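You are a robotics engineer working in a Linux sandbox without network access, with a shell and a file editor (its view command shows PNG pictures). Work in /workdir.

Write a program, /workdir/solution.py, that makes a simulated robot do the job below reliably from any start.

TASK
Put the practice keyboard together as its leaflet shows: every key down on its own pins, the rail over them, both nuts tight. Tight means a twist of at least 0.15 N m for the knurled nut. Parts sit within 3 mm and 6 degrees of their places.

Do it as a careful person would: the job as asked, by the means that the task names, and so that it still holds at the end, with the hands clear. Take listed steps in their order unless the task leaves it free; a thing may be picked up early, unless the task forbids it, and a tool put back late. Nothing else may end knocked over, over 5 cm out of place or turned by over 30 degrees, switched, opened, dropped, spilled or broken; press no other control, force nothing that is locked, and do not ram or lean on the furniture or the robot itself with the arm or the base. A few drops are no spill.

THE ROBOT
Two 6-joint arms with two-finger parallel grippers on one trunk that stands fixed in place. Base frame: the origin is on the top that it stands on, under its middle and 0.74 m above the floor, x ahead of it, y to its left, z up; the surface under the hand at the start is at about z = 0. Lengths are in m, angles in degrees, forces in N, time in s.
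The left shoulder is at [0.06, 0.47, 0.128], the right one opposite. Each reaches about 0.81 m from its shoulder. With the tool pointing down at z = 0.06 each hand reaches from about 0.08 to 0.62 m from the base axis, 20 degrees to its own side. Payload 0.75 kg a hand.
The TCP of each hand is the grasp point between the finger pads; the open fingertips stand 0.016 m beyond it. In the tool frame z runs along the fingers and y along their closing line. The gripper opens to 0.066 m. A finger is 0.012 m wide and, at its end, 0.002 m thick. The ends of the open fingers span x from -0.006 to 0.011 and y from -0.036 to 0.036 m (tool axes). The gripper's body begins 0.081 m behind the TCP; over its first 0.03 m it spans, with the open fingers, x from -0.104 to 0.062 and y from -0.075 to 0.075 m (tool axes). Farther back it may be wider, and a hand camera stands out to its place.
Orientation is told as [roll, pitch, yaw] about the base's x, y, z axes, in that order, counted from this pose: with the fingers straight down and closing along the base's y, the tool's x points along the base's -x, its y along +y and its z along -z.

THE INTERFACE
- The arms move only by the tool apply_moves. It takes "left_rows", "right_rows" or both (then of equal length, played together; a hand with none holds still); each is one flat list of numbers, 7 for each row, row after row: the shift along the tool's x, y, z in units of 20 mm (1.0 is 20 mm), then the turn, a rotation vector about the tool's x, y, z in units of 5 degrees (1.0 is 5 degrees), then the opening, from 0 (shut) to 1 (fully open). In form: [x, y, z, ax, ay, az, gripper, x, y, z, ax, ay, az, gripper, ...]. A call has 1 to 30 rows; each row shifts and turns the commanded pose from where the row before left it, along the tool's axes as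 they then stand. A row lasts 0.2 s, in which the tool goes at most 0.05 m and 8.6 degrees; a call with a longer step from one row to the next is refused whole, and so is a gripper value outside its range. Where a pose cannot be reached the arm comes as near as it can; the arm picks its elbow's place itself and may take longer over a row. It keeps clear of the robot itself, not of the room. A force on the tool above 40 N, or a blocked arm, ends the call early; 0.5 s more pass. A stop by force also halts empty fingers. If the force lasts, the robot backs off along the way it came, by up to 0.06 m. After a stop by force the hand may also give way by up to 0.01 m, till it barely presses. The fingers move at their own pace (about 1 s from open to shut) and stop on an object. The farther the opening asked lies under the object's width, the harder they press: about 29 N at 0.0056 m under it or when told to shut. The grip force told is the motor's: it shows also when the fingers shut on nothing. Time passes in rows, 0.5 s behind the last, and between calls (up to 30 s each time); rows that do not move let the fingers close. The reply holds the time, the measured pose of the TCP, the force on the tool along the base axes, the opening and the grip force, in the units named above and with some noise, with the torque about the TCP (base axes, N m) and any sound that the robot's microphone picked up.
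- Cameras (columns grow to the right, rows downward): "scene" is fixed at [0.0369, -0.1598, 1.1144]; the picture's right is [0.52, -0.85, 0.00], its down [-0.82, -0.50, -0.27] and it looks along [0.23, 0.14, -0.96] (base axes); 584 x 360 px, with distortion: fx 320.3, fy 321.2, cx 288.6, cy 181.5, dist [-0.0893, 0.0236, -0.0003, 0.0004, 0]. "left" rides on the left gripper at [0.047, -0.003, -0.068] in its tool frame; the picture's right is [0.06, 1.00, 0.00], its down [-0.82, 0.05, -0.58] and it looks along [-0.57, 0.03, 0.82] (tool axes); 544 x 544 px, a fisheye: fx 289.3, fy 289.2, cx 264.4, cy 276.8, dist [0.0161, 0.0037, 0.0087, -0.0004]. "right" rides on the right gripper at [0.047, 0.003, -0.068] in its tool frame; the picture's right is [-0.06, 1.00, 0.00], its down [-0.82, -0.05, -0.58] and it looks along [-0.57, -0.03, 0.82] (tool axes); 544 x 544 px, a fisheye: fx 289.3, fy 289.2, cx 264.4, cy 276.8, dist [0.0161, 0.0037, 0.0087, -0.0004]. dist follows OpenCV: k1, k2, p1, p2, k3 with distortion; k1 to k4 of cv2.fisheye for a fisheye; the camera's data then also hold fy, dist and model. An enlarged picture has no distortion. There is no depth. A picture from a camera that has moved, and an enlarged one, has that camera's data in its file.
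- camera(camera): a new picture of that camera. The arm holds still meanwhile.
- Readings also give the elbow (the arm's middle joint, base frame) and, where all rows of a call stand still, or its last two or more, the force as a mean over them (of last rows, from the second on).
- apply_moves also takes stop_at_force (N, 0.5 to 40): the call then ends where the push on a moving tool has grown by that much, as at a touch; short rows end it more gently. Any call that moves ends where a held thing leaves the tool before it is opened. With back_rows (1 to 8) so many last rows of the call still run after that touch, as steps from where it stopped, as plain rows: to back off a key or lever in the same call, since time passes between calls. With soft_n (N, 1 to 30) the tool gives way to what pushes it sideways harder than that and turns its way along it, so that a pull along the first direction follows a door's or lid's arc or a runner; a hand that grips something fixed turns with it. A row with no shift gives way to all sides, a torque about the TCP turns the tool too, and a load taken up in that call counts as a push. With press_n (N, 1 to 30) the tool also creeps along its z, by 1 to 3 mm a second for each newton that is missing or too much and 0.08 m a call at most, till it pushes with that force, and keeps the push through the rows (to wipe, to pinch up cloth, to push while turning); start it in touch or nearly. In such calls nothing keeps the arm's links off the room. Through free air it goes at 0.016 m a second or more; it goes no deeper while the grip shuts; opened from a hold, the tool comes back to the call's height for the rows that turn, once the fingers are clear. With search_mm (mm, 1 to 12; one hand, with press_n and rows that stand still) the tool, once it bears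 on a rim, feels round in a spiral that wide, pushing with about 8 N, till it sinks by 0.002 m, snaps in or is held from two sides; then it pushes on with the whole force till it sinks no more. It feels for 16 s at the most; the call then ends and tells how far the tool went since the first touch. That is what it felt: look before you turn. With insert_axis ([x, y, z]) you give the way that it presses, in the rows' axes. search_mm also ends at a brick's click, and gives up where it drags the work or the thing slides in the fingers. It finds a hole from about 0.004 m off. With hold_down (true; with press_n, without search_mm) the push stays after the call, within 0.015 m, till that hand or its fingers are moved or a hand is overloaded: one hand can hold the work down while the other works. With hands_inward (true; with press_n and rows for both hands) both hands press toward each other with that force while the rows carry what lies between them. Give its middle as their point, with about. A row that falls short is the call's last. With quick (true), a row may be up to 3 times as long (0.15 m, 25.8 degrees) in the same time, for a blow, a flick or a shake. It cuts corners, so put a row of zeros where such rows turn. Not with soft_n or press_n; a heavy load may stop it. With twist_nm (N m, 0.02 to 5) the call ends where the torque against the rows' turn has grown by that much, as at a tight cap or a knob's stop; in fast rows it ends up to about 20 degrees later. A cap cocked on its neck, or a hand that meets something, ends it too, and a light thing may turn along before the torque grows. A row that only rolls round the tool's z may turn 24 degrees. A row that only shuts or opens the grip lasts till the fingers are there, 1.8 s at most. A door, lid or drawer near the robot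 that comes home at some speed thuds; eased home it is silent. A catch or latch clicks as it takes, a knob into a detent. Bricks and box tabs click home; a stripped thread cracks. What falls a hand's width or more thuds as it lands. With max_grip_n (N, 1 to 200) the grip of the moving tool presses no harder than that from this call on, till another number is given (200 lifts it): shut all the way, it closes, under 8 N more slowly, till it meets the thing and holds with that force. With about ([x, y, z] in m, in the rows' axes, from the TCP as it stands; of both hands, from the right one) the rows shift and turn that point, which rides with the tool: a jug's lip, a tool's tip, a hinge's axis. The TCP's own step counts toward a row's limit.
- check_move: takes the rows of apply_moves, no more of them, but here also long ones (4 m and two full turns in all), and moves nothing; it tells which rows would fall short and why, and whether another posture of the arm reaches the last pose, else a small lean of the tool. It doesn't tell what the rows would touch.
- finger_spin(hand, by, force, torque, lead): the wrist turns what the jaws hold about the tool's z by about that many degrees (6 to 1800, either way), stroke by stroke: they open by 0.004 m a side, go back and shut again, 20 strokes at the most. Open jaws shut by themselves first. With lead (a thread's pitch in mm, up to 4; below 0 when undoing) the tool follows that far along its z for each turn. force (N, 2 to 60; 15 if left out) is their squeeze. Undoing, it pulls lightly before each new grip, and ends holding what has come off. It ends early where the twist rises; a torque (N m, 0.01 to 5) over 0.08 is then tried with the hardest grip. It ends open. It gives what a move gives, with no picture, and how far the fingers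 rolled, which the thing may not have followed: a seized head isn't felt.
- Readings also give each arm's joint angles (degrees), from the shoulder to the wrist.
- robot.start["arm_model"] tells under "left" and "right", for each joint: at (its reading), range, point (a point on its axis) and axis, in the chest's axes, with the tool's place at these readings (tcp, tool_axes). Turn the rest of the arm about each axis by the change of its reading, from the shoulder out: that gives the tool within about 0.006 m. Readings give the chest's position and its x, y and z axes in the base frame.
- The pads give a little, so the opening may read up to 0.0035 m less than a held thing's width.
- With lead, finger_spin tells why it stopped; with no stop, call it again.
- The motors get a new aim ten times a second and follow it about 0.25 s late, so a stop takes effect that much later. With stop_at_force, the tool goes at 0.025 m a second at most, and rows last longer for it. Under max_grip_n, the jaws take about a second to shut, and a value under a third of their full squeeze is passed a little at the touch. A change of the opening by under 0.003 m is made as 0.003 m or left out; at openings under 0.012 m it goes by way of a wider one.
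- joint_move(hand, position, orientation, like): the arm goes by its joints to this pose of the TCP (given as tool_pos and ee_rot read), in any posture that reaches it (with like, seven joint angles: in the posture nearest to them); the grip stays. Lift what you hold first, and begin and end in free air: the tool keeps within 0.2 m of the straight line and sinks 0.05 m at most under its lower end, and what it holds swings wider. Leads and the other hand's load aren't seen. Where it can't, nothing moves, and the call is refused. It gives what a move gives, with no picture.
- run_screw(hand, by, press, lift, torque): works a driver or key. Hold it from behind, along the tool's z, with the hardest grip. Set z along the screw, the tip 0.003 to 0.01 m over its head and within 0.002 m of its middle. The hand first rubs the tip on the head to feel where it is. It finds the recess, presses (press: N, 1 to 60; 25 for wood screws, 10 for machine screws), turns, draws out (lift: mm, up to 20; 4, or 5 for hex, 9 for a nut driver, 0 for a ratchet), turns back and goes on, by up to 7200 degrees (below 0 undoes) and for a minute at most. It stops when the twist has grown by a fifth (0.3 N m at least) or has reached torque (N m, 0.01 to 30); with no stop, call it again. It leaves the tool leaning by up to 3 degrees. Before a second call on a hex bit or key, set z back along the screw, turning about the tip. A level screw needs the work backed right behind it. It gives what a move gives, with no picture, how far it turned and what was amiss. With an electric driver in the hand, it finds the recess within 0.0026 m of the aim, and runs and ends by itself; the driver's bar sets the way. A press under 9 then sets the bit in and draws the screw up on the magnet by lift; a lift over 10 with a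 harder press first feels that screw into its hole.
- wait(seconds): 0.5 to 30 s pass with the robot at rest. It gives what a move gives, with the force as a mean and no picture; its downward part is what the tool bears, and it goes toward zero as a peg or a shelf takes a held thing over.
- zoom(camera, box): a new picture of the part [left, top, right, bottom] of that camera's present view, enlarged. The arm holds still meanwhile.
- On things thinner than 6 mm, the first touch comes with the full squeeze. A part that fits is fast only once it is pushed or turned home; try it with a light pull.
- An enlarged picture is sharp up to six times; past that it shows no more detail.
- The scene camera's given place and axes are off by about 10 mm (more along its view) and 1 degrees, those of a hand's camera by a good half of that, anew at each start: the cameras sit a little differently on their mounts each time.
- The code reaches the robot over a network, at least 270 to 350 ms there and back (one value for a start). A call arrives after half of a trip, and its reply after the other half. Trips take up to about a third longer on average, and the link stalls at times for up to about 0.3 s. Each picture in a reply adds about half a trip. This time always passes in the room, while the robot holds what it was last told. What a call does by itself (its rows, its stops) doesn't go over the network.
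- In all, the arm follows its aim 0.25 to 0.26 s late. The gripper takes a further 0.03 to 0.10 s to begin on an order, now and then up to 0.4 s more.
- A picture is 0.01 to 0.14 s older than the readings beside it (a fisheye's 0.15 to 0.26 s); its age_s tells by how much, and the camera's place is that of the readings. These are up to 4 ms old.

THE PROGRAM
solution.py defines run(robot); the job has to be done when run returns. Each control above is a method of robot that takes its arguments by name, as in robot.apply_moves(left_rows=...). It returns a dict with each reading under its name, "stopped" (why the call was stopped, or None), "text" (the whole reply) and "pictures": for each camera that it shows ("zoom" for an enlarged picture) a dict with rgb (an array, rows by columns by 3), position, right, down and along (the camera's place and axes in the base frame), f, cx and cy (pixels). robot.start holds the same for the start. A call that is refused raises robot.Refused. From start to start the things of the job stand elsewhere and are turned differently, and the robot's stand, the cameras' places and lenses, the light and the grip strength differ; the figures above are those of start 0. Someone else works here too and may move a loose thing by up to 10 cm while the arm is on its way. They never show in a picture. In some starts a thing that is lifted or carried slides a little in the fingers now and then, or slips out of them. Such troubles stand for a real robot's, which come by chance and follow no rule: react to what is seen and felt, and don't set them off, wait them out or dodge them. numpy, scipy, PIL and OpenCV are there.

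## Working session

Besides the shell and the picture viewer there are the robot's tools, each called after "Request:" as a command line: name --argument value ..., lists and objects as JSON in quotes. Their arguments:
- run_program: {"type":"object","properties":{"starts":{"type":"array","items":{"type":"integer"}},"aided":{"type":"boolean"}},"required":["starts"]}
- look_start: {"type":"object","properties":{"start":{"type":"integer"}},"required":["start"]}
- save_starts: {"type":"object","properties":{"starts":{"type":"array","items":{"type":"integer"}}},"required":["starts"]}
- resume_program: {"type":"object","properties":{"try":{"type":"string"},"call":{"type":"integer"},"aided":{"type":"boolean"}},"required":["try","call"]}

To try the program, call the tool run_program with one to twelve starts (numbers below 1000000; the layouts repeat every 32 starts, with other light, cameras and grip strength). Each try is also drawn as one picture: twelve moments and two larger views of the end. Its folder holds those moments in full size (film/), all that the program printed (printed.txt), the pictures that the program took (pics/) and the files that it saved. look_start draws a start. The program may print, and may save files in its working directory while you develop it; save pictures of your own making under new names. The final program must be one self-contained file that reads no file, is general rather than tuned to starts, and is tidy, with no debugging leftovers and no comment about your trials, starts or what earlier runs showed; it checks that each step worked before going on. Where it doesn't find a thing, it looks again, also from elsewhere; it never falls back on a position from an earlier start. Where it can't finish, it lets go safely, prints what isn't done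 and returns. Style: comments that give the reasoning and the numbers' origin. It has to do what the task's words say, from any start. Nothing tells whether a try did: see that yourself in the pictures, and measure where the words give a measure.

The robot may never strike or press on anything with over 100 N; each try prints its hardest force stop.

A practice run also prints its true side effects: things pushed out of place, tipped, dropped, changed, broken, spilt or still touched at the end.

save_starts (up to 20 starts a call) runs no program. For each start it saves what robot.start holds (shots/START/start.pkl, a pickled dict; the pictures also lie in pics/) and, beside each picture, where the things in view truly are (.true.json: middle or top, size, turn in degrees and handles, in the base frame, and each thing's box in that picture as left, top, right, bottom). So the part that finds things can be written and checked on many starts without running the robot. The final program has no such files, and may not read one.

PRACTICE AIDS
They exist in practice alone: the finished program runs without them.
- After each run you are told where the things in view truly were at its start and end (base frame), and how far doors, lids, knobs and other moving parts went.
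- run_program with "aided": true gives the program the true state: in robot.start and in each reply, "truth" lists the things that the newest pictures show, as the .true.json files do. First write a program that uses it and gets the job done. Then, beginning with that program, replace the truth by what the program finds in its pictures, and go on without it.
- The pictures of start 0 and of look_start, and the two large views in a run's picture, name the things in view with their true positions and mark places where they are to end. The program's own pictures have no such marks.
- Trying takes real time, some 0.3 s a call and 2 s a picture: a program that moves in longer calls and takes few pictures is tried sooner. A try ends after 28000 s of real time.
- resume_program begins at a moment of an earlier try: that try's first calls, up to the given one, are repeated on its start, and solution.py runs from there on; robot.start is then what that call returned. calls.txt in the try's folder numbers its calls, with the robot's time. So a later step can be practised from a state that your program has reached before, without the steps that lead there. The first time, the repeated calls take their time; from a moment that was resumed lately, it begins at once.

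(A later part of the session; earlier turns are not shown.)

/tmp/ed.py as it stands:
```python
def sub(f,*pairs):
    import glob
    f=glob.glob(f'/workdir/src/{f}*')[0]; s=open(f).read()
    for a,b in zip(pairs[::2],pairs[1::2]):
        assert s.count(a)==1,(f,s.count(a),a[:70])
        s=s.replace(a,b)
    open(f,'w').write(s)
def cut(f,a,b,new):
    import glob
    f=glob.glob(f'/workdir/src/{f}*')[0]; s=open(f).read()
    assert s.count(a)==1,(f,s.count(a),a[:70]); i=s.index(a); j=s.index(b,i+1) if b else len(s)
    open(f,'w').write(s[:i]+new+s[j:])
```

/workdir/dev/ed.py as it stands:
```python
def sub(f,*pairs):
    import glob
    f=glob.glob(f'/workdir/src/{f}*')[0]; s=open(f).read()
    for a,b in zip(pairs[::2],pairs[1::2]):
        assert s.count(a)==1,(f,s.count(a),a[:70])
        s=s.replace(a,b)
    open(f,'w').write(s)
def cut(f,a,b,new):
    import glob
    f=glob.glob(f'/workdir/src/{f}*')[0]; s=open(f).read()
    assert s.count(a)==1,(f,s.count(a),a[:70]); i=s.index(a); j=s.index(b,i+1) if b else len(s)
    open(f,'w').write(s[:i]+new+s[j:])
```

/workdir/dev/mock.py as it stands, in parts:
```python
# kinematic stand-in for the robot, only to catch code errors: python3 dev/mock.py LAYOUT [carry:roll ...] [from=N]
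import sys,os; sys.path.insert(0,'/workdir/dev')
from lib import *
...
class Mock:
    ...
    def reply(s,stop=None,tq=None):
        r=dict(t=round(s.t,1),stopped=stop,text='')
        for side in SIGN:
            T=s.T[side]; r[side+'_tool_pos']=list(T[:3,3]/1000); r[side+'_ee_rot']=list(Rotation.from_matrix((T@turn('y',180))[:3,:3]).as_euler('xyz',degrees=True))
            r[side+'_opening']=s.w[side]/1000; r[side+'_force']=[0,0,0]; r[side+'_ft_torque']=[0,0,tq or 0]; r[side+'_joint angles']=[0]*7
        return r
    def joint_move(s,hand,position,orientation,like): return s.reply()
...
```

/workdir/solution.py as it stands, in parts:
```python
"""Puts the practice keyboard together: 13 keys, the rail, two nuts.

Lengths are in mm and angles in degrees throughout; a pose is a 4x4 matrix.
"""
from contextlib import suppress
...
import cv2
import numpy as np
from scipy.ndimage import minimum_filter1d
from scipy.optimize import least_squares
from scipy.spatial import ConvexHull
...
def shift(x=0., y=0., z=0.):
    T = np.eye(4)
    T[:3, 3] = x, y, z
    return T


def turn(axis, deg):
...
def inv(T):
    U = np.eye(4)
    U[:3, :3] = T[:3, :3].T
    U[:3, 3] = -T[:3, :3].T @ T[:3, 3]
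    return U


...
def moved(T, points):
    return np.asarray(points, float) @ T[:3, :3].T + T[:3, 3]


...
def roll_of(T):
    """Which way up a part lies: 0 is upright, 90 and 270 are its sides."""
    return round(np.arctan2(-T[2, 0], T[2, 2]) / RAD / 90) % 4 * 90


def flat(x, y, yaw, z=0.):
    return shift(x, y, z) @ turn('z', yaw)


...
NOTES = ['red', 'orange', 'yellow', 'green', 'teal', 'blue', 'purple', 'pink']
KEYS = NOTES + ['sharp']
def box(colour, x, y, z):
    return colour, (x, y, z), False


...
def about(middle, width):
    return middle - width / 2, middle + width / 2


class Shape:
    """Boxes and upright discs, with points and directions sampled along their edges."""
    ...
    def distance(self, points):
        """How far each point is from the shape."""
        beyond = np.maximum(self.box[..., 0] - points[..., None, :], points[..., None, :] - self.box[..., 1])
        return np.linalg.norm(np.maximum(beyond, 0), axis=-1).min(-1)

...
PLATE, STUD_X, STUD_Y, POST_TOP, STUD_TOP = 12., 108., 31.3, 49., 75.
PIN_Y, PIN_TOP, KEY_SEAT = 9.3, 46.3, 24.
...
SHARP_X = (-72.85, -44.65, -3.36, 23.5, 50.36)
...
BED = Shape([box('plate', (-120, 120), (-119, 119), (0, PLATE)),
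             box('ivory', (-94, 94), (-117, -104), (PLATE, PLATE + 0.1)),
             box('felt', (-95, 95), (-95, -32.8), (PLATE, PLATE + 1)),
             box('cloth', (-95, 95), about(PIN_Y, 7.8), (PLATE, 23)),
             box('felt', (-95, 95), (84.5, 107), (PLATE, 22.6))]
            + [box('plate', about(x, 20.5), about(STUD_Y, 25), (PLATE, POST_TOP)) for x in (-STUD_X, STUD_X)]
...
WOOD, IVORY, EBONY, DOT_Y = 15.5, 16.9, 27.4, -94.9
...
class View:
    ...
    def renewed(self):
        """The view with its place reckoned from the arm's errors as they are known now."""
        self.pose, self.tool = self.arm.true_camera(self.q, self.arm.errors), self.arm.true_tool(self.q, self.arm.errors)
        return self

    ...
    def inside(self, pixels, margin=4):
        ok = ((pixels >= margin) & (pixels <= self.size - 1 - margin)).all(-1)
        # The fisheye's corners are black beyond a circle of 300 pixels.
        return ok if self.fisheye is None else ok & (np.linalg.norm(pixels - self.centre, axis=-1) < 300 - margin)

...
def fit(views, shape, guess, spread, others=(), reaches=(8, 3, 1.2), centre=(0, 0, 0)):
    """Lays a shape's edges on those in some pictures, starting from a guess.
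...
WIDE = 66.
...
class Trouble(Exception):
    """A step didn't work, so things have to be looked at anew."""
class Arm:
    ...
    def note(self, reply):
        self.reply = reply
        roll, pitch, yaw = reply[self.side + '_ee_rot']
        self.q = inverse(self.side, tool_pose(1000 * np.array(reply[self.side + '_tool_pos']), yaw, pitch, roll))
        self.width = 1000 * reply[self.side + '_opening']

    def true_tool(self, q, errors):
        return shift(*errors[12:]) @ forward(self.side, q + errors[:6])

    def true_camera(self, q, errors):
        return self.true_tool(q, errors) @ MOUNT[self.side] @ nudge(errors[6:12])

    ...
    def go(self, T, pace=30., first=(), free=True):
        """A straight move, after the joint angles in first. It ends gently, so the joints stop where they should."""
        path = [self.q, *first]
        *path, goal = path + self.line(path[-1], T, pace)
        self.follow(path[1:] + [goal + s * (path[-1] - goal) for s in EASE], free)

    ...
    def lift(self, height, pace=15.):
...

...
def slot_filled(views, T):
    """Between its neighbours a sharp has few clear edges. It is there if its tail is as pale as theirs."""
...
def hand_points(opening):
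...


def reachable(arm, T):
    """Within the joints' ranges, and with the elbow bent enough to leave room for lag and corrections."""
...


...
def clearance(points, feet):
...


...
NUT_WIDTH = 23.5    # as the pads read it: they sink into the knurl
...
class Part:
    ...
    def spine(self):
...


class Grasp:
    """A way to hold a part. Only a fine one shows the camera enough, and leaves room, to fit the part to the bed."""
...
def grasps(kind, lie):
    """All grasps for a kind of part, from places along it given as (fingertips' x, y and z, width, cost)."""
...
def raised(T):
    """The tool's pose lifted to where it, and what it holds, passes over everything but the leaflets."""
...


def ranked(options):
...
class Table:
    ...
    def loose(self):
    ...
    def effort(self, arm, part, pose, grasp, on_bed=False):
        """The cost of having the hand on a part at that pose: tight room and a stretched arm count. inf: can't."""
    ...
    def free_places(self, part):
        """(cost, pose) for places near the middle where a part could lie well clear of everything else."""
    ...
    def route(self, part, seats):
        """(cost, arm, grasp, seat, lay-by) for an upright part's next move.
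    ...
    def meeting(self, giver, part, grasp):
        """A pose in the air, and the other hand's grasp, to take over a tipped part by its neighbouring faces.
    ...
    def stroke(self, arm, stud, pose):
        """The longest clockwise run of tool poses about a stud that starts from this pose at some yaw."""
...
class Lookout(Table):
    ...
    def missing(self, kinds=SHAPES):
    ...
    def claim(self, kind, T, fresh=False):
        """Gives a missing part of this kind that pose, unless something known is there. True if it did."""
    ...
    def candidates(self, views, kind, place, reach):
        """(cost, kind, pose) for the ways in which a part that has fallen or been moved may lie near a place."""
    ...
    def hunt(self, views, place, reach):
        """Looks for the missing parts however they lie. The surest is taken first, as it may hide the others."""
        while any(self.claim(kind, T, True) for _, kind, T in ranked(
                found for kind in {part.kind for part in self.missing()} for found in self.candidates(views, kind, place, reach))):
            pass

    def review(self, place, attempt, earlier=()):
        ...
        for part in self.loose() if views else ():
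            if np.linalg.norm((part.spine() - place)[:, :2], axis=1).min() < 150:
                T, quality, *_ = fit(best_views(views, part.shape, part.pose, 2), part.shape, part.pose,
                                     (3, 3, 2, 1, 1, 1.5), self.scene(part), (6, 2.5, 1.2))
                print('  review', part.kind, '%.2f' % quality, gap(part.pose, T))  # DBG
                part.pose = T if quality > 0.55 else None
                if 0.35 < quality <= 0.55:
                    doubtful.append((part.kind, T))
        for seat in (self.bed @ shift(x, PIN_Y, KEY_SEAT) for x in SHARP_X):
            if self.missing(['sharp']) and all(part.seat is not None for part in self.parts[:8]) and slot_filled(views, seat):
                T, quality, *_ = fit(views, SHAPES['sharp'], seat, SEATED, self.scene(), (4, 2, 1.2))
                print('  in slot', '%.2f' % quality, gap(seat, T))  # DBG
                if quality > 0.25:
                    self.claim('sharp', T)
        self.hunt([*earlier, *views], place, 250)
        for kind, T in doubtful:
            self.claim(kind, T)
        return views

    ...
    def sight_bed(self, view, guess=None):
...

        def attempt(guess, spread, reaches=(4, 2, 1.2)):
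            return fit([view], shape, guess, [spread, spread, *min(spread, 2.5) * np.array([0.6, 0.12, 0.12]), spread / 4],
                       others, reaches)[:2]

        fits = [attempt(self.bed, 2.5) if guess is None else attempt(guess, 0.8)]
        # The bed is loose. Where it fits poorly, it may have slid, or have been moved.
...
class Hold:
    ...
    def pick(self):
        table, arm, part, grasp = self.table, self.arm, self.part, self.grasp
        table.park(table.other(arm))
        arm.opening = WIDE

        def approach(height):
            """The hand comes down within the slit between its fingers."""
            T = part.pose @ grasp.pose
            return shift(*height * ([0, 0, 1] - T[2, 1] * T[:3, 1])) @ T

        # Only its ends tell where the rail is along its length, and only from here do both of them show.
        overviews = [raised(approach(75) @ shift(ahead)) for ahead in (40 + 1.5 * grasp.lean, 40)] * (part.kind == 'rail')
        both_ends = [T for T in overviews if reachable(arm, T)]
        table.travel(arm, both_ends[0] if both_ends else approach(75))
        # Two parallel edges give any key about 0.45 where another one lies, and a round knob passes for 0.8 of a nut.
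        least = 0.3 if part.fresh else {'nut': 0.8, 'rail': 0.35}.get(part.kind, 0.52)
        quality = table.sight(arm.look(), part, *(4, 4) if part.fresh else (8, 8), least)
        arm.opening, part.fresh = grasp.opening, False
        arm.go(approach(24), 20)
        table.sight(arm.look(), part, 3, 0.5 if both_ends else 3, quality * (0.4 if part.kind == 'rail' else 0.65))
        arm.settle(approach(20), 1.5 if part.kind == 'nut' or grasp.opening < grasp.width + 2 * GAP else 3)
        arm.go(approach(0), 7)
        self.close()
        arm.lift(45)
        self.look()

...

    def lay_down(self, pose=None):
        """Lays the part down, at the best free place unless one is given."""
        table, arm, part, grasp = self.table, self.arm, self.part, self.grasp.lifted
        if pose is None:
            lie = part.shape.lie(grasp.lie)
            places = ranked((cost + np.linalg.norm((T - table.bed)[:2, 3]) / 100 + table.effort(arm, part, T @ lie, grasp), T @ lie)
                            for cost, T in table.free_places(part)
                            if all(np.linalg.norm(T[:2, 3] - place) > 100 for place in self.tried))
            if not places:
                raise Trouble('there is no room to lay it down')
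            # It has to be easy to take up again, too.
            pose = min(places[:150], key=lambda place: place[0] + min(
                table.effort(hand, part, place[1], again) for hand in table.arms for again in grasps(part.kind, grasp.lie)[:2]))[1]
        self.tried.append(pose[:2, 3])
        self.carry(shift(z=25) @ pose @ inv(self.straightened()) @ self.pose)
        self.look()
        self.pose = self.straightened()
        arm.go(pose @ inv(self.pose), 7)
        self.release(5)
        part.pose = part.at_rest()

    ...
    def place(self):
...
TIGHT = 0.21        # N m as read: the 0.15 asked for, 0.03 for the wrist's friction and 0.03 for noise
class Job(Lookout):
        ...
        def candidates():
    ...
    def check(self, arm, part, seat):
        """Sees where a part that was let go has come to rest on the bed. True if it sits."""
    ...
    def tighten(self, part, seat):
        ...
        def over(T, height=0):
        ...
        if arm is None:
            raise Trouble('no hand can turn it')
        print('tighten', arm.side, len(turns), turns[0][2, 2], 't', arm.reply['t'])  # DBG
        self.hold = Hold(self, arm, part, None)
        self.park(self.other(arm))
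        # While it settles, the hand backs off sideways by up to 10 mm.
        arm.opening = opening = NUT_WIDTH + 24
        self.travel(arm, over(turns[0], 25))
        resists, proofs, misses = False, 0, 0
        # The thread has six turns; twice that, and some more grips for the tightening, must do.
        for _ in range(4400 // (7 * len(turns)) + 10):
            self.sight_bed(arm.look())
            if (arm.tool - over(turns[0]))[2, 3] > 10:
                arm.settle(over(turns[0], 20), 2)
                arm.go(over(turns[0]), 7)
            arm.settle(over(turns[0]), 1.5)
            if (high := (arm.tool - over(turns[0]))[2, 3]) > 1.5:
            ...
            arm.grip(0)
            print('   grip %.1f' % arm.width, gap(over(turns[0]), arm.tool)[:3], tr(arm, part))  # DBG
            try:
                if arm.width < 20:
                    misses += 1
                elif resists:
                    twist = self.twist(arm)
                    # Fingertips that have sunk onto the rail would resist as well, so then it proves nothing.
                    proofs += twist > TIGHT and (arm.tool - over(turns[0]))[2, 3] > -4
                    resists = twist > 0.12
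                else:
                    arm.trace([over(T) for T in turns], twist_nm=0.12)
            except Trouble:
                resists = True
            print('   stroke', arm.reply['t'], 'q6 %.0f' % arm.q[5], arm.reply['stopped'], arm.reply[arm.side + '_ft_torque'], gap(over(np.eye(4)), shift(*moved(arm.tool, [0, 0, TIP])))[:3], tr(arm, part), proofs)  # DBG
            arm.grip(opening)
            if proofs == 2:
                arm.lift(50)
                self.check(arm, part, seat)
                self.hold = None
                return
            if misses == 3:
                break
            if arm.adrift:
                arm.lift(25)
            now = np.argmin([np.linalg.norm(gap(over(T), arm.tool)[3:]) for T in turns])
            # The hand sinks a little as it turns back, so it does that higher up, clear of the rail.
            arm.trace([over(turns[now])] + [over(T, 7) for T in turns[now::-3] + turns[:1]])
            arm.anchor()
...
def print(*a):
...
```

```bash
cd /workdir; grep -v '# DBG' -h src/*.py | wc -l; for f in src/*.py; do awk -v f=$(basename $f | cut -c1) 'length>120 && !/# DBG/{print f":"NR": "$0}' $f; done; python3 -m pyflakes --version 2>&1 | head -1; cat dev/names.py | head -20
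```

```text
1879
2:139: PIN_ROWS = Shape([box('steel', (-90, 90), about(y, 14), (PLATE, top)) for y, top in ((-80.7, 29), (-40.7, 29), (PIN_Y, PIN_TOP))])
2:191:         self.pose, self.tool = self.arm.true_camera(self.q, self.arm.errors), self.arm.true_tool(self.q, self.arm.errors)
2:273:     spread holds the guess's standard deviations at the shape's point centre: across, along, up, and the turns about these.
2:274:     Returns the pose, the share of the edge points that were found, the pose's information matrix, and the points' number.
3:145:             self.note(self.robot.joint_move(hand=self.side, position=(T[:3, 3] / 1000).tolist(), orientation=angles.tolist(),
4:121:             return seen @ unit(contrast(np.array(COLOUR[note]), np.array(COLOUR['ivory']))) / (np.linalg.norm(seen) + 0.02)
4:174:     misfit = np.min([np.linalg.norm(seen - np.roll(known, off, (0, 1)), axis=2) for off in product((-1, 0, 1), repeat=2)], 0)
4:193:             shows = view.inside(pixels) & (np.linalg.norm(points - view.pose[:3, 3], axis=-1) < np.minimum(depth[cells] - 4, 450))
6:74:         if np.hypot(x, y) < 1.2 * z and reachable(arm, T) and reachable(arm, T @ shift(z=15)) and T[2, 3] > 140 and T[0, 3] > 100 \
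7:48:     found = [Grasp(lie, (x, 0, z), NUT_WIDTH, 12 * (lie > 0), yaw, pitch) for pitch in (0, -20, 20, -30, 30) for yaw in yaws]
7:69:         places = [(side * height / 2, y, 3.5 - width / 2, height, cost) for y, cost in ((30, 0), (10, 1), (60, 1), (88, 6))]
7:70:         places.append((side * 14, -48, -2, 28, 6) if kind == 'sharp' else (side * height / 2, -85, 3.5 - width / 2, IVORY, 6))
7:74:         places = [(0, -20, 19, 10, 0), (0, -48, 18, 10, 4), (0, 15, 7, width, 1), (0, 45, 7, width, 2), (0, 88, 6, width, 6)]
7:77:         places = [(0, -18, 10 if kind in ('green', 'pink') else 7, width, 0), (0, -48, 7, width, 2), (0, 20, 7, width, 1),
7:84:         # A leaning hand's lowest corner stays 2 mm over the table, and its higher finger must still get 3.5 mm of the side.
7:138:         return part.kind in KEYS and abs(off[[1, 5]]).max() < 4 and abs(off[0]) < 100 and -5 < off[2] < 18 and not roll_of(part.pose)
7:145:         return any(other.shape.distance(moved(inv(other.pose), above)).min() < 2 for other in self.loose() if other is not part)
7:184:         puts = ranked((grasp.cost + swing * grasp.lean + self.effort(arm, part, self.bed @ seat, grasp, True), arm, grasp, seat)
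8:85:             fits = [(view, *fit([view.renewed()], BED, self.bed, (4, 4, 4, 1, 1, 1), (), (4, 2, 1.2))) for view in close_ups]
8:132:                     if quality > 0.4 and quality + match + dot > least and (kind != 'nut' or quality > 0.8 and match > 0.7):
8:150:                 T = axis @ turn('z', yaw) @ shift(z=-6 * (kind == 'nut')) @ turn('y', roll) @ shift(0, -shape.middle[1], -8)
8:167:                 found for kind in {part.kind for part in self.missing()} for found in self.candidates(views, kind, place, reach))):
8:192:             if self.missing(['sharp']) and all(part.seat is not None for part in self.parts[:8]) and slot_filled(views, seat):
8:230:             return fit([view], shape, guess, [spread, spread, *min(spread, 2.5) * np.array([0.6, 0.12, 0.12]), spread / 4],
8:288:         overviews = [raised(approach(75) @ shift(ahead)) for ahead in (40 + 1.5 * grasp.lean, 40)] * (part.kind == 'rail')
8:322:             T, quality, *_ = max(fits, key=lambda found: found[1] + margin if found is fits[0] else found[1] * (found[1] > 0.5))
8:351:             places = ranked((cost + np.linalg.norm((T - table.bed)[:2, 3]) / 100 + table.effort(arm, part, T @ lie, grasp), T @ lie)
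8:358:                 table.effort(hand, part, place[1], again) for hand in table.arms for again in grasps(part.kind, grasp.lie)[:2]))[1]
8:464:                 points = centre + (1.2 + 0.8 * angles / (2 * np.pi))[:, None] * np.c_[np.cos(angles), np.sin(angles)] * stretch
8:492:         """A key on its balance pin may ride on its front pin. Shut fingertips push its front a little beyond its place."""
8:565:         routes = ranked((*self.route(part, seats), part) for part in parts if part.kind == kind and roll_of(part.pose) == 0)
8:613:         """Lays a part at a free place, a quarter turn nearer to upright. If it can't be taken, a neighbour goes first."""
8:614:         apart = ranked((other.shape.distance(moved(inv(other.pose), part.spine())).min(), other) for other in self.loose())
8:615:         options = ((other, self.takes(other)) for other in [part] + [other for room, other in apart if room < 35 and other is not part])
8:620:         meetings = ((arm, grasp, self.meeting(arm, chosen, grasp)) for _, arm, grasp in takes if grasp.lie and chosen.kind != 'nut')
8:669:         _, arm, turns = max(((len(turns) / (10 + abs(pitch)), arm, turns) for arm in self.arms for pitch, pose in leaning
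python3.13: No module named pyflakes
import dis,builtins,types,sys
src=open('/workdir/solution.py').read(); code=compile(src,'s','exec'); g={}; exec(code,g); used=set(); attrs=set()
def walk(c):
    for i in dis.get_instructions(c):
        if i.opname in('LOAD_GLOBAL','LOAD_NAME'):
            used.add(i.argval)
            if i.argval not in g and not hasattr(builtins,i.argval) and i.opname=='LOAD_GLOBAL': print('undefined',i.argval,c.co_name)
        if i.opname in('LOAD_ATTR','LOAD_METHOD'): attrs.add(i.argval)
    for k in c.co_consts:
        if isinstance(k,types.CodeType): walk(k)
walk(code); print('unused',[k for k in g if k not in used and not k.startswith('__')],[m for c in g.values() if isinstance(c,type) and c.__module__=='builtins' for m in vars(c) if not m.startswith('__') and m not in attrs])
```

```bash
cd /workdir; grep -n "\bnorm\b" src/*.py | grep -v "np.linalg.norm" ; sed -i 's/np\.linalg\.norm(/norm(/g' src/*.py; cat > /tmp/e3.py <<'EOF'
import sys; sys.path.insert(0,'/workdir/dev')
from ed import *
sub(1,'import numpy as np\n','import numpy as np\nfrom numpy.linalg import norm\n',
'''"""Puts the practice keyboard together: 13 keys, the rail, two nuts.

Lengths are in mm and angles in degrees throughout; a pose is a 4x4 matrix.
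"""''','''"""Puts the practice keyboard together in its leaflet's order: 8 white keys, 5 sharps, the rail, 2 nuts.

The hand cameras survey the table, and both arms are calibrated on pictures of the key bed. Every part is found by
laying a model's edges on the pictures: before it is taken, in the fingers, over its pins or studs, and once more
after it is let go. What has been moved or has fallen is looked for again, set upright, and taken anew.

Lengths are in mm and angles in degrees throughout; a pose is a 4x4 matrix.
"""''')
sub(2,'''PIN_ROWS = Shape([box('steel', (-90, 90), about(y, 14), (PLATE, top)) for y, top in ((-80.7, 29), (-40.7, 29), (PIN_Y, PIN_TOP))])
''','''PIN_ROWS = Shape([box('steel', (-90, 90), about(y, 14), (PLATE, top))
                  for y, top in ((-80.7, 29), (-40.7, 29), (PIN_Y, PIN_TOP))])
''',
'''        self.pose, self.tool = self.arm.true_camera(self.q, self.arm.errors), self.arm.true_tool(self.q, self.arm.errors)
''','''        self.pose = self.arm.true_camera(self.q, self.arm.errors)
        self.tool = self.arm.true_tool(self.q, self.arm.errors)
''',
'''    spread holds the guess's standard deviations at the shape's point centre: across, along, up, and the turns about these.
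    Returns the pose, the share of the edge points that were found, the pose's information matrix, and the points' number.
''','''    spread holds the guess's standard deviations at the shape's point centre: across, along, up, and the turns about
    these. Returns the pose, its quality (the share of the edge points that were found), its information matrix, and
    the number of edge points in view.
''')
sub(3,'''            self.note(self.robot.joint_move(hand=self.side, position=(T[:3, 3] / 1000).tolist(), orientation=angles.tolist(),
                                            like=list(self.reply[self.side + '_joint angles'])))
''','''            self.note(self.robot.joint_move(hand=self.side, position=(T[:3, 3] / 1000).tolist(),
                                            orientation=angles.tolist(),
                                            like=list(self.reply[self.side + '_joint angles'])))
''')
sub(4,'''    misfit = np.min([norm(seen - np.roll(known, off, (0, 1)), axis=2) for off in product((-1, 0, 1), repeat=2)], 0)
''','''    misfit = np.min([norm(seen - np.roll(known, off, (0, 1)), axis=2) for off in product((-1, 0, 1), repeat=2)], 0)
''',
'''            shows = view.inside(pixels) & (norm(points - view.pose[:3, 3], axis=-1) < np.minimum(depth[cells] - 4, 450))
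''','''            distance = norm(points - view.pose[:3, 3], axis=-1)
            shows = view.inside(pixels) & (distance < np.minimum(depth[cells] - 4, 450))
''')
sub(6,'''        if np.hypot(x, y) < 1.2 * z and reachable(arm, T) and reachable(arm, T @ shift(z=15)) and T[2, 3] > 140 and T[0, 3] > 100 \\
                and clearance(moved(T, hand_points(WIDE)), feet) > 50:
''','''        if (np.hypot(x, y) < 1.2 * z and reachable(arm, T) and reachable(arm, T @ shift(z=15))
                and T[2, 3] > 140 and T[0, 3] > 100 and clearance(moved(T, hand_points(WIDE)), feet) > 50):
''')
sub(7,'''    found = [Grasp(lie, (x, 0, z), NUT_WIDTH, 12 * (lie > 0), yaw, pitch) for pitch in (0, -20, 20, -30, 30) for yaw in yaws]
''','''    found = [Grasp(lie, (x, 0, z), NUT_WIDTH, 12 * (lie > 0), yaw, pitch)
             for pitch in (0, -20, 20, -30, 30) for yaw in yaws]
''',
'''        places = [(side * height / 2, y, 3.5 - width / 2, height, cost) for y, cost in ((30, 0), (10, 1), (60, 1), (88, 6))]
        places.append((side * 14, -48, -2, 28, 6) if kind == 'sharp' else (side * height / 2, -85, 3.5 - width / 2, IVORY, 6))
''','''        x, z = side * height / 2, 3.5 - width / 2
        places = [(x, y, z, height, cost) for y, cost in ((30, 0), (10, 1), (60, 1), (88, 6))]
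        places.append((side * 14, -48, -2, 28, 6) if kind == 'sharp' else (x, -85, z, IVORY, 6))
''',
'''        places = [(0, -20, 19, 10, 0), (0, -48, 18, 10, 4), (0, 15, 7, width, 1), (0, 45, 7, width, 2), (0, 88, 6, width, 6)]
''','''        places = [(0, -20, 19, 10, 0), (0, -48, 18, 10, 4),
                  (0, 15, 7, width, 1), (0, 45, 7, width, 2), (0, 88, 6, width, 6)]
''',
'''        places = [(0, -18, 10 if kind in ('green', 'pink') else 7, width, 0), (0, -48, 7, width, 2), (0, 20, 7, width, 1),
                  (0, 50, 7, width, 3), (0, 88, 6, width, 8)]
''','''        places = [(0, -18, 10 if kind in ('green', 'pink') else 7, width, 0), (0, -48, 7, width, 2),
                  (0, 20, 7, width, 1), (0, 50, 7, width, 3), (0, 88, 6, width, 8)]
''',
'''        # A leaning hand's lowest corner stays 2 mm over the table, and its higher finger must still get 3.5 mm of the side.
''','''        # A leaning hand's lowest corner stays 2 mm over the table, and its higher finger needs 3.5 mm of the side.
''',
'''        return part.kind in KEYS and abs(off[[1, 5]]).max() < 4 and abs(off[0]) < 100 and -5 < off[2] < 18 and not roll_of(part.pose)
''','''        return (part.kind in KEYS and not roll_of(part.pose)
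                and abs(off[[1, 5]]).max() < 4 and abs(off[0]) < 100 and -5 < off[2] < 18)
''',
'''        return any(other.shape.distance(moved(inv(other.pose), above)).min() < 2 for other in self.loose() if other is not part)
''','''        return any(other.shape.distance(moved(inv(other.pose), above)).min() < 2
                   for other in self.loose() if other is not part)
''',
'''        puts = ranked((grasp.cost + swing * grasp.lean + self.effort(arm, part, self.bed @ seat, grasp, True), arm, grasp, seat)
''','''        puts = ranked((grasp.cost + swing * grasp.lean + self.effort(arm, part, self.bed @ seat, grasp, True),
                       arm, grasp, seat)
''')
sub(8,'''            fits = [(view, *fit([view.renewed()], BED, self.bed, (4, 4, 4, 1, 1, 1), (), (4, 2, 1.2))) for view in close_ups]
''','''            fits = [(view, *fit([view.renewed()], BED, self.bed, (4, 4, 4, 1, 1, 1), (), (4, 2, 1.2)))
                    for view in close_ups]
''',
'''                    if quality > 0.4 and quality + match + dot > least and (kind != 'nut' or quality > 0.8 and match > 0.7):
''','''                    sure = quality > 0.8 and match > 0.7 if kind == 'nut' else quality > 0.4
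                    if sure and quality + match + dot > least:
''',
'''                T = axis @ turn('z', yaw) @ shift(z=-6 * (kind == 'nut')) @ turn('y', roll) @ shift(0, -shape.middle[1], -8)
''','''                T = axis @ flat(0, 0, yaw, -6 * (kind == 'nut')) @ turn('y', roll) @ shift(0, -shape.middle[1], -8)
''',
'''        while any(self.claim(kind, T, True) for _, kind, T in ranked(
                found for kind in {part.kind for part in self.missing()} for found in self.candidates(views, kind, place, reach))):
            pass
''','''        while kinds := {part.kind for part in self.missing()}:
            found = ranked(option for kind in kinds for option in self.candidates(views, kind, place, reach))
            if not any(self.claim(kind, T, True) for _, kind, T in found):
                break
''',
'''        for seat in (self.bed @ shift(x, PIN_Y, KEY_SEAT) for x in SHARP_X):
            if self.missing(['sharp']) and all(part.seat is not None for part in self.parts[:8]) and slot_filled(views, seat):
''','''        # A sharp that is lost over the white keys may have dropped into a slot between them.
        whites_in = all(part.seat is not None for part in self.parts if part.kind in NOTES)
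        for seat in (self.bed @ shift(x, PIN_Y, KEY_SEAT) for x in SHARP_X):
            if whites_in and self.missing(['sharp']) and slot_filled(views, seat):
''',
'''        def attempt(guess, spread, reaches=(4, 2, 1.2)):
            return fit([view], shape, guess, [spread, spread, *min(spread, 2.5) * np.array([0.6, 0.12, 0.12]), spread / 4],
                       others, reaches)[:2]
''','''        def attempt(guess, spread, reaches=(4, 2, 1.2)):
            # However far it has slid, the bed still stands flat on the table.
            level = min(spread, 2.5) * np.array([0.6, 0.12, 0.12])
            return fit([view], shape, guess, [spread, spread, *level, spread / 4], others, reaches)[:2]
''',
'''        # Only its ends tell where the rail is along its length, and only from here do both of them show.
        overviews = [raised(approach(75) @ shift(ahead)) for ahead in (40 + 1.5 * grasp.lean, 40)] * (part.kind == 'rail')
        both_ends = [T for T in overviews if reachable(arm, T)]
''','''        # Only its ends tell where the rail is along its length. Both of them show from 40 mm toward the camera's side,
        # and a leaning hand has to go farther.
        overviews = [raised(approach(75) @ shift(aside)) for aside in (40 + 1.5 * grasp.lean, 40)]
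        both_ends = [T for T in overviews if part.kind == 'rail' and reachable(arm, T)]
''',
'''            T, quality, *_ = max(fits, key=lambda found: found[1] + margin if found is fits[0] else found[1] * (found[1] > 0.5))
''','''            T, quality, *_ = max(fits, key=lambda found: found[1] + margin if found is fits[0]
                                 else found[1] * (found[1] > 0.5))
''')
cut(8,'    def lay_down(self','        self.tried.append','''    def best_place(self):
        """A free place near the bed where the part is easy both to lay down and to take up again."""
        table, part, grasp = self.table, self.part, self.grasp.lifted
        lie = part.shape.lie(grasp.lie)
        places = ranked((cost + norm((T - table.bed)[:2, 3]) / 100 + table.effort(self.arm, part, T @ lie, grasp),
                         T @ lie) for cost, T in table.free_places(part)
                        if all(norm(T[:2, 3] - place) > 100 for place in self.tried))
        if not places:
            raise Trouble('there is no room to lay it down')
        takes = list(product(table.arms, grasps(part.kind, grasp.lie)[:2]))
        return min(places[:150], key=lambda place: place[0] + min(table.effort(arm, part, place[1], again)
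                                                                  for arm, again in takes))[1]

    def lay_down(self, pose=None):
        """Lays the part down, at the best free place unless one is given."""
        arm, part = self.arm, self.part
        pose = self.best_place() if pose is None else pose
''')
sub(8,'''                points = centre + (1.2 + 0.8 * angles / (2 * np.pi))[:, None] * np.c_[np.cos(angles), np.sin(angles)] * stretch
''','''                radii = 1.2 + 0.8 * angles / (2 * np.pi)
                points = centre + np.c_[radii * np.cos(angles), radii * np.sin(angles)] * stretch
''',
'''"""A key on its balance pin may ride on its front pin. Shut fingertips push its front a little beyond its place."""''',
'''"""A key on its balance pin may ride on its front pin. Shut fingertips push its front just beyond its place."""''',
'''        routes = ranked((*self.route(part, seats), part) for part in parts if part.kind == kind and roll_of(part.pose) == 0)
''','''        routes = ranked((*self.route(part, seats), part) for part in parts
                        if part.kind == kind and roll_of(part.pose) == 0)
''',
'''        """Lays a part at a free place, a quarter turn nearer to upright. If it can't be taken, a neighbour goes first."""
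        apart = ranked((other.shape.distance(moved(inv(other.pose), part.spine())).min(), other) for other in self.loose())
        options = ((other, self.takes(other)) for other in [part] + [other for room, other in apart if room < 35 and other is not part])
''','''        """Lays a part at a free place, a quarter turn nearer to upright. If it is hemmed in, a neighbour goes first."""
        apart = ranked((other.shape.distance(moved(inv(other.pose), part.spine())).min(), other)
                       for other in self.loose() if other is not part)
        options = ((other, self.takes(other)) for other in [part] + [other for room, other in apart if room < 35])
''',
'''        meetings = ((arm, grasp, self.meeting(arm, chosen, grasp)) for _, arm, grasp in takes if grasp.lie and chosen.kind != 'nut')
''','''        meetings = ((arm, grasp, self.meeting(arm, chosen, grasp)) for _, arm, grasp in takes
                    if grasp.lie and chosen.kind != 'nut')
''',
'''        _, arm, turns = max(((len(turns) / (10 + abs(pitch)), arm, turns) for arm in self.arms for pitch, pose in leaning
                             if len(turns := self.stroke(arm, over(np.eye(4))[:3, 3], pose)) > 3),
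                            key=lambda way: way[0], default=(0, None, None))
        if arm is None:
            raise Trouble('no hand can turn it')
''','''        ways = [(len(turns) / (10 + abs(pitch)), arm, turns) for arm in self.arms for pitch, pose in leaning
                if len(turns := self.stroke(arm, over(np.eye(4))[:3, 3], pose)) > 3]
        if not ways:
            raise Trouble('no hand can turn it')
        _, arm, turns = max(ways, key=lambda way: way[0])
''',
'resists, proofs, misses = False, 0, 0','resists, proofs, misses = False, [], 0',
'''                    proofs += twist > TIGHT and (arm.tool - over(turns[0]))[2, 3] > -4
''','''                    if twist > TIGHT and (arm.tool - over(turns[0]))[2, 3] > -4:
                        proofs.append(twist)
''',
'''            if proofs == 2:
                arm.lift(50)
                self.check(arm, part, seat)
                self.hold = None
''','''            if len(proofs) == 2:
                arm.lift(50)
                if not self.check(arm, part, seat):
                    raise Trouble('it does not sit right')
                print(f'A nut is tight; it stood {proofs[0]:.2f} and {proofs[1]:.2f} N m.')
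                self.hold = None
''')
EOF
python3 /tmp/e3.py; for f in src/*.py; do awk -v f=$(basename $f | cut -c1) 'length>120 && !/# DBG/{print f":"NR": "$0}' $f; done
cat > dev/final.sh <<'EOF'
#!/bin/bash
cd /workdir; cat src/[1-8]_*.py | grep -v '# DBG' > solution.py
EOF
chmod +x dev/final.sh; grep -h -B1 "SEATED" runs/03[0-2]*/log.txt | grep -A0 SEATED | awk '{print}' | wc -l; grep -h -A3 " 2$" runs/03[0-2]*/log.txt | grep SEATED | sed 's/(.*//' | tr -d '[]' | awk '{r=sqrt($4*$4+$5*$5); if(r>m)m=r; if($6<lo)lo=$6; if($6>hi)hi=$6; if(q==""||$3<q)q=$3; n++} END{print n,"max lateral",m,"z",lo,hi,"min quality",q}'
```

```text
1215
64 max lateral 3.1942 z -0.57 2.71 min quality 0.50
```

```bash
cd /workdir; cat dev/final.sh; cat dev/mk.sh; wc -l src/*; ls runs | tail -5
```

```text
#!/bin/bash
cd /workdir; cat src/[1-8]_*.py | grep -v '# DBG' > solution.py
#!/bin/bash
# usage: dev/mk.sh part-files... < extra
cd /workdir
( for f in "$@"; do cat src/$f*.py; done; cat ) > solution.py
   119 src/1_geometry.py
   305 src/2_vision.py
   168 src/3_arm.py
   225 src/4_map.py
    29 src/5_cal.py
    97 src/6_room.py
   233 src/7_plan.py
   776 src/8_job.py
  1952 total
032_start271
032_start272
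032_start274
032_start284
032_start286
```

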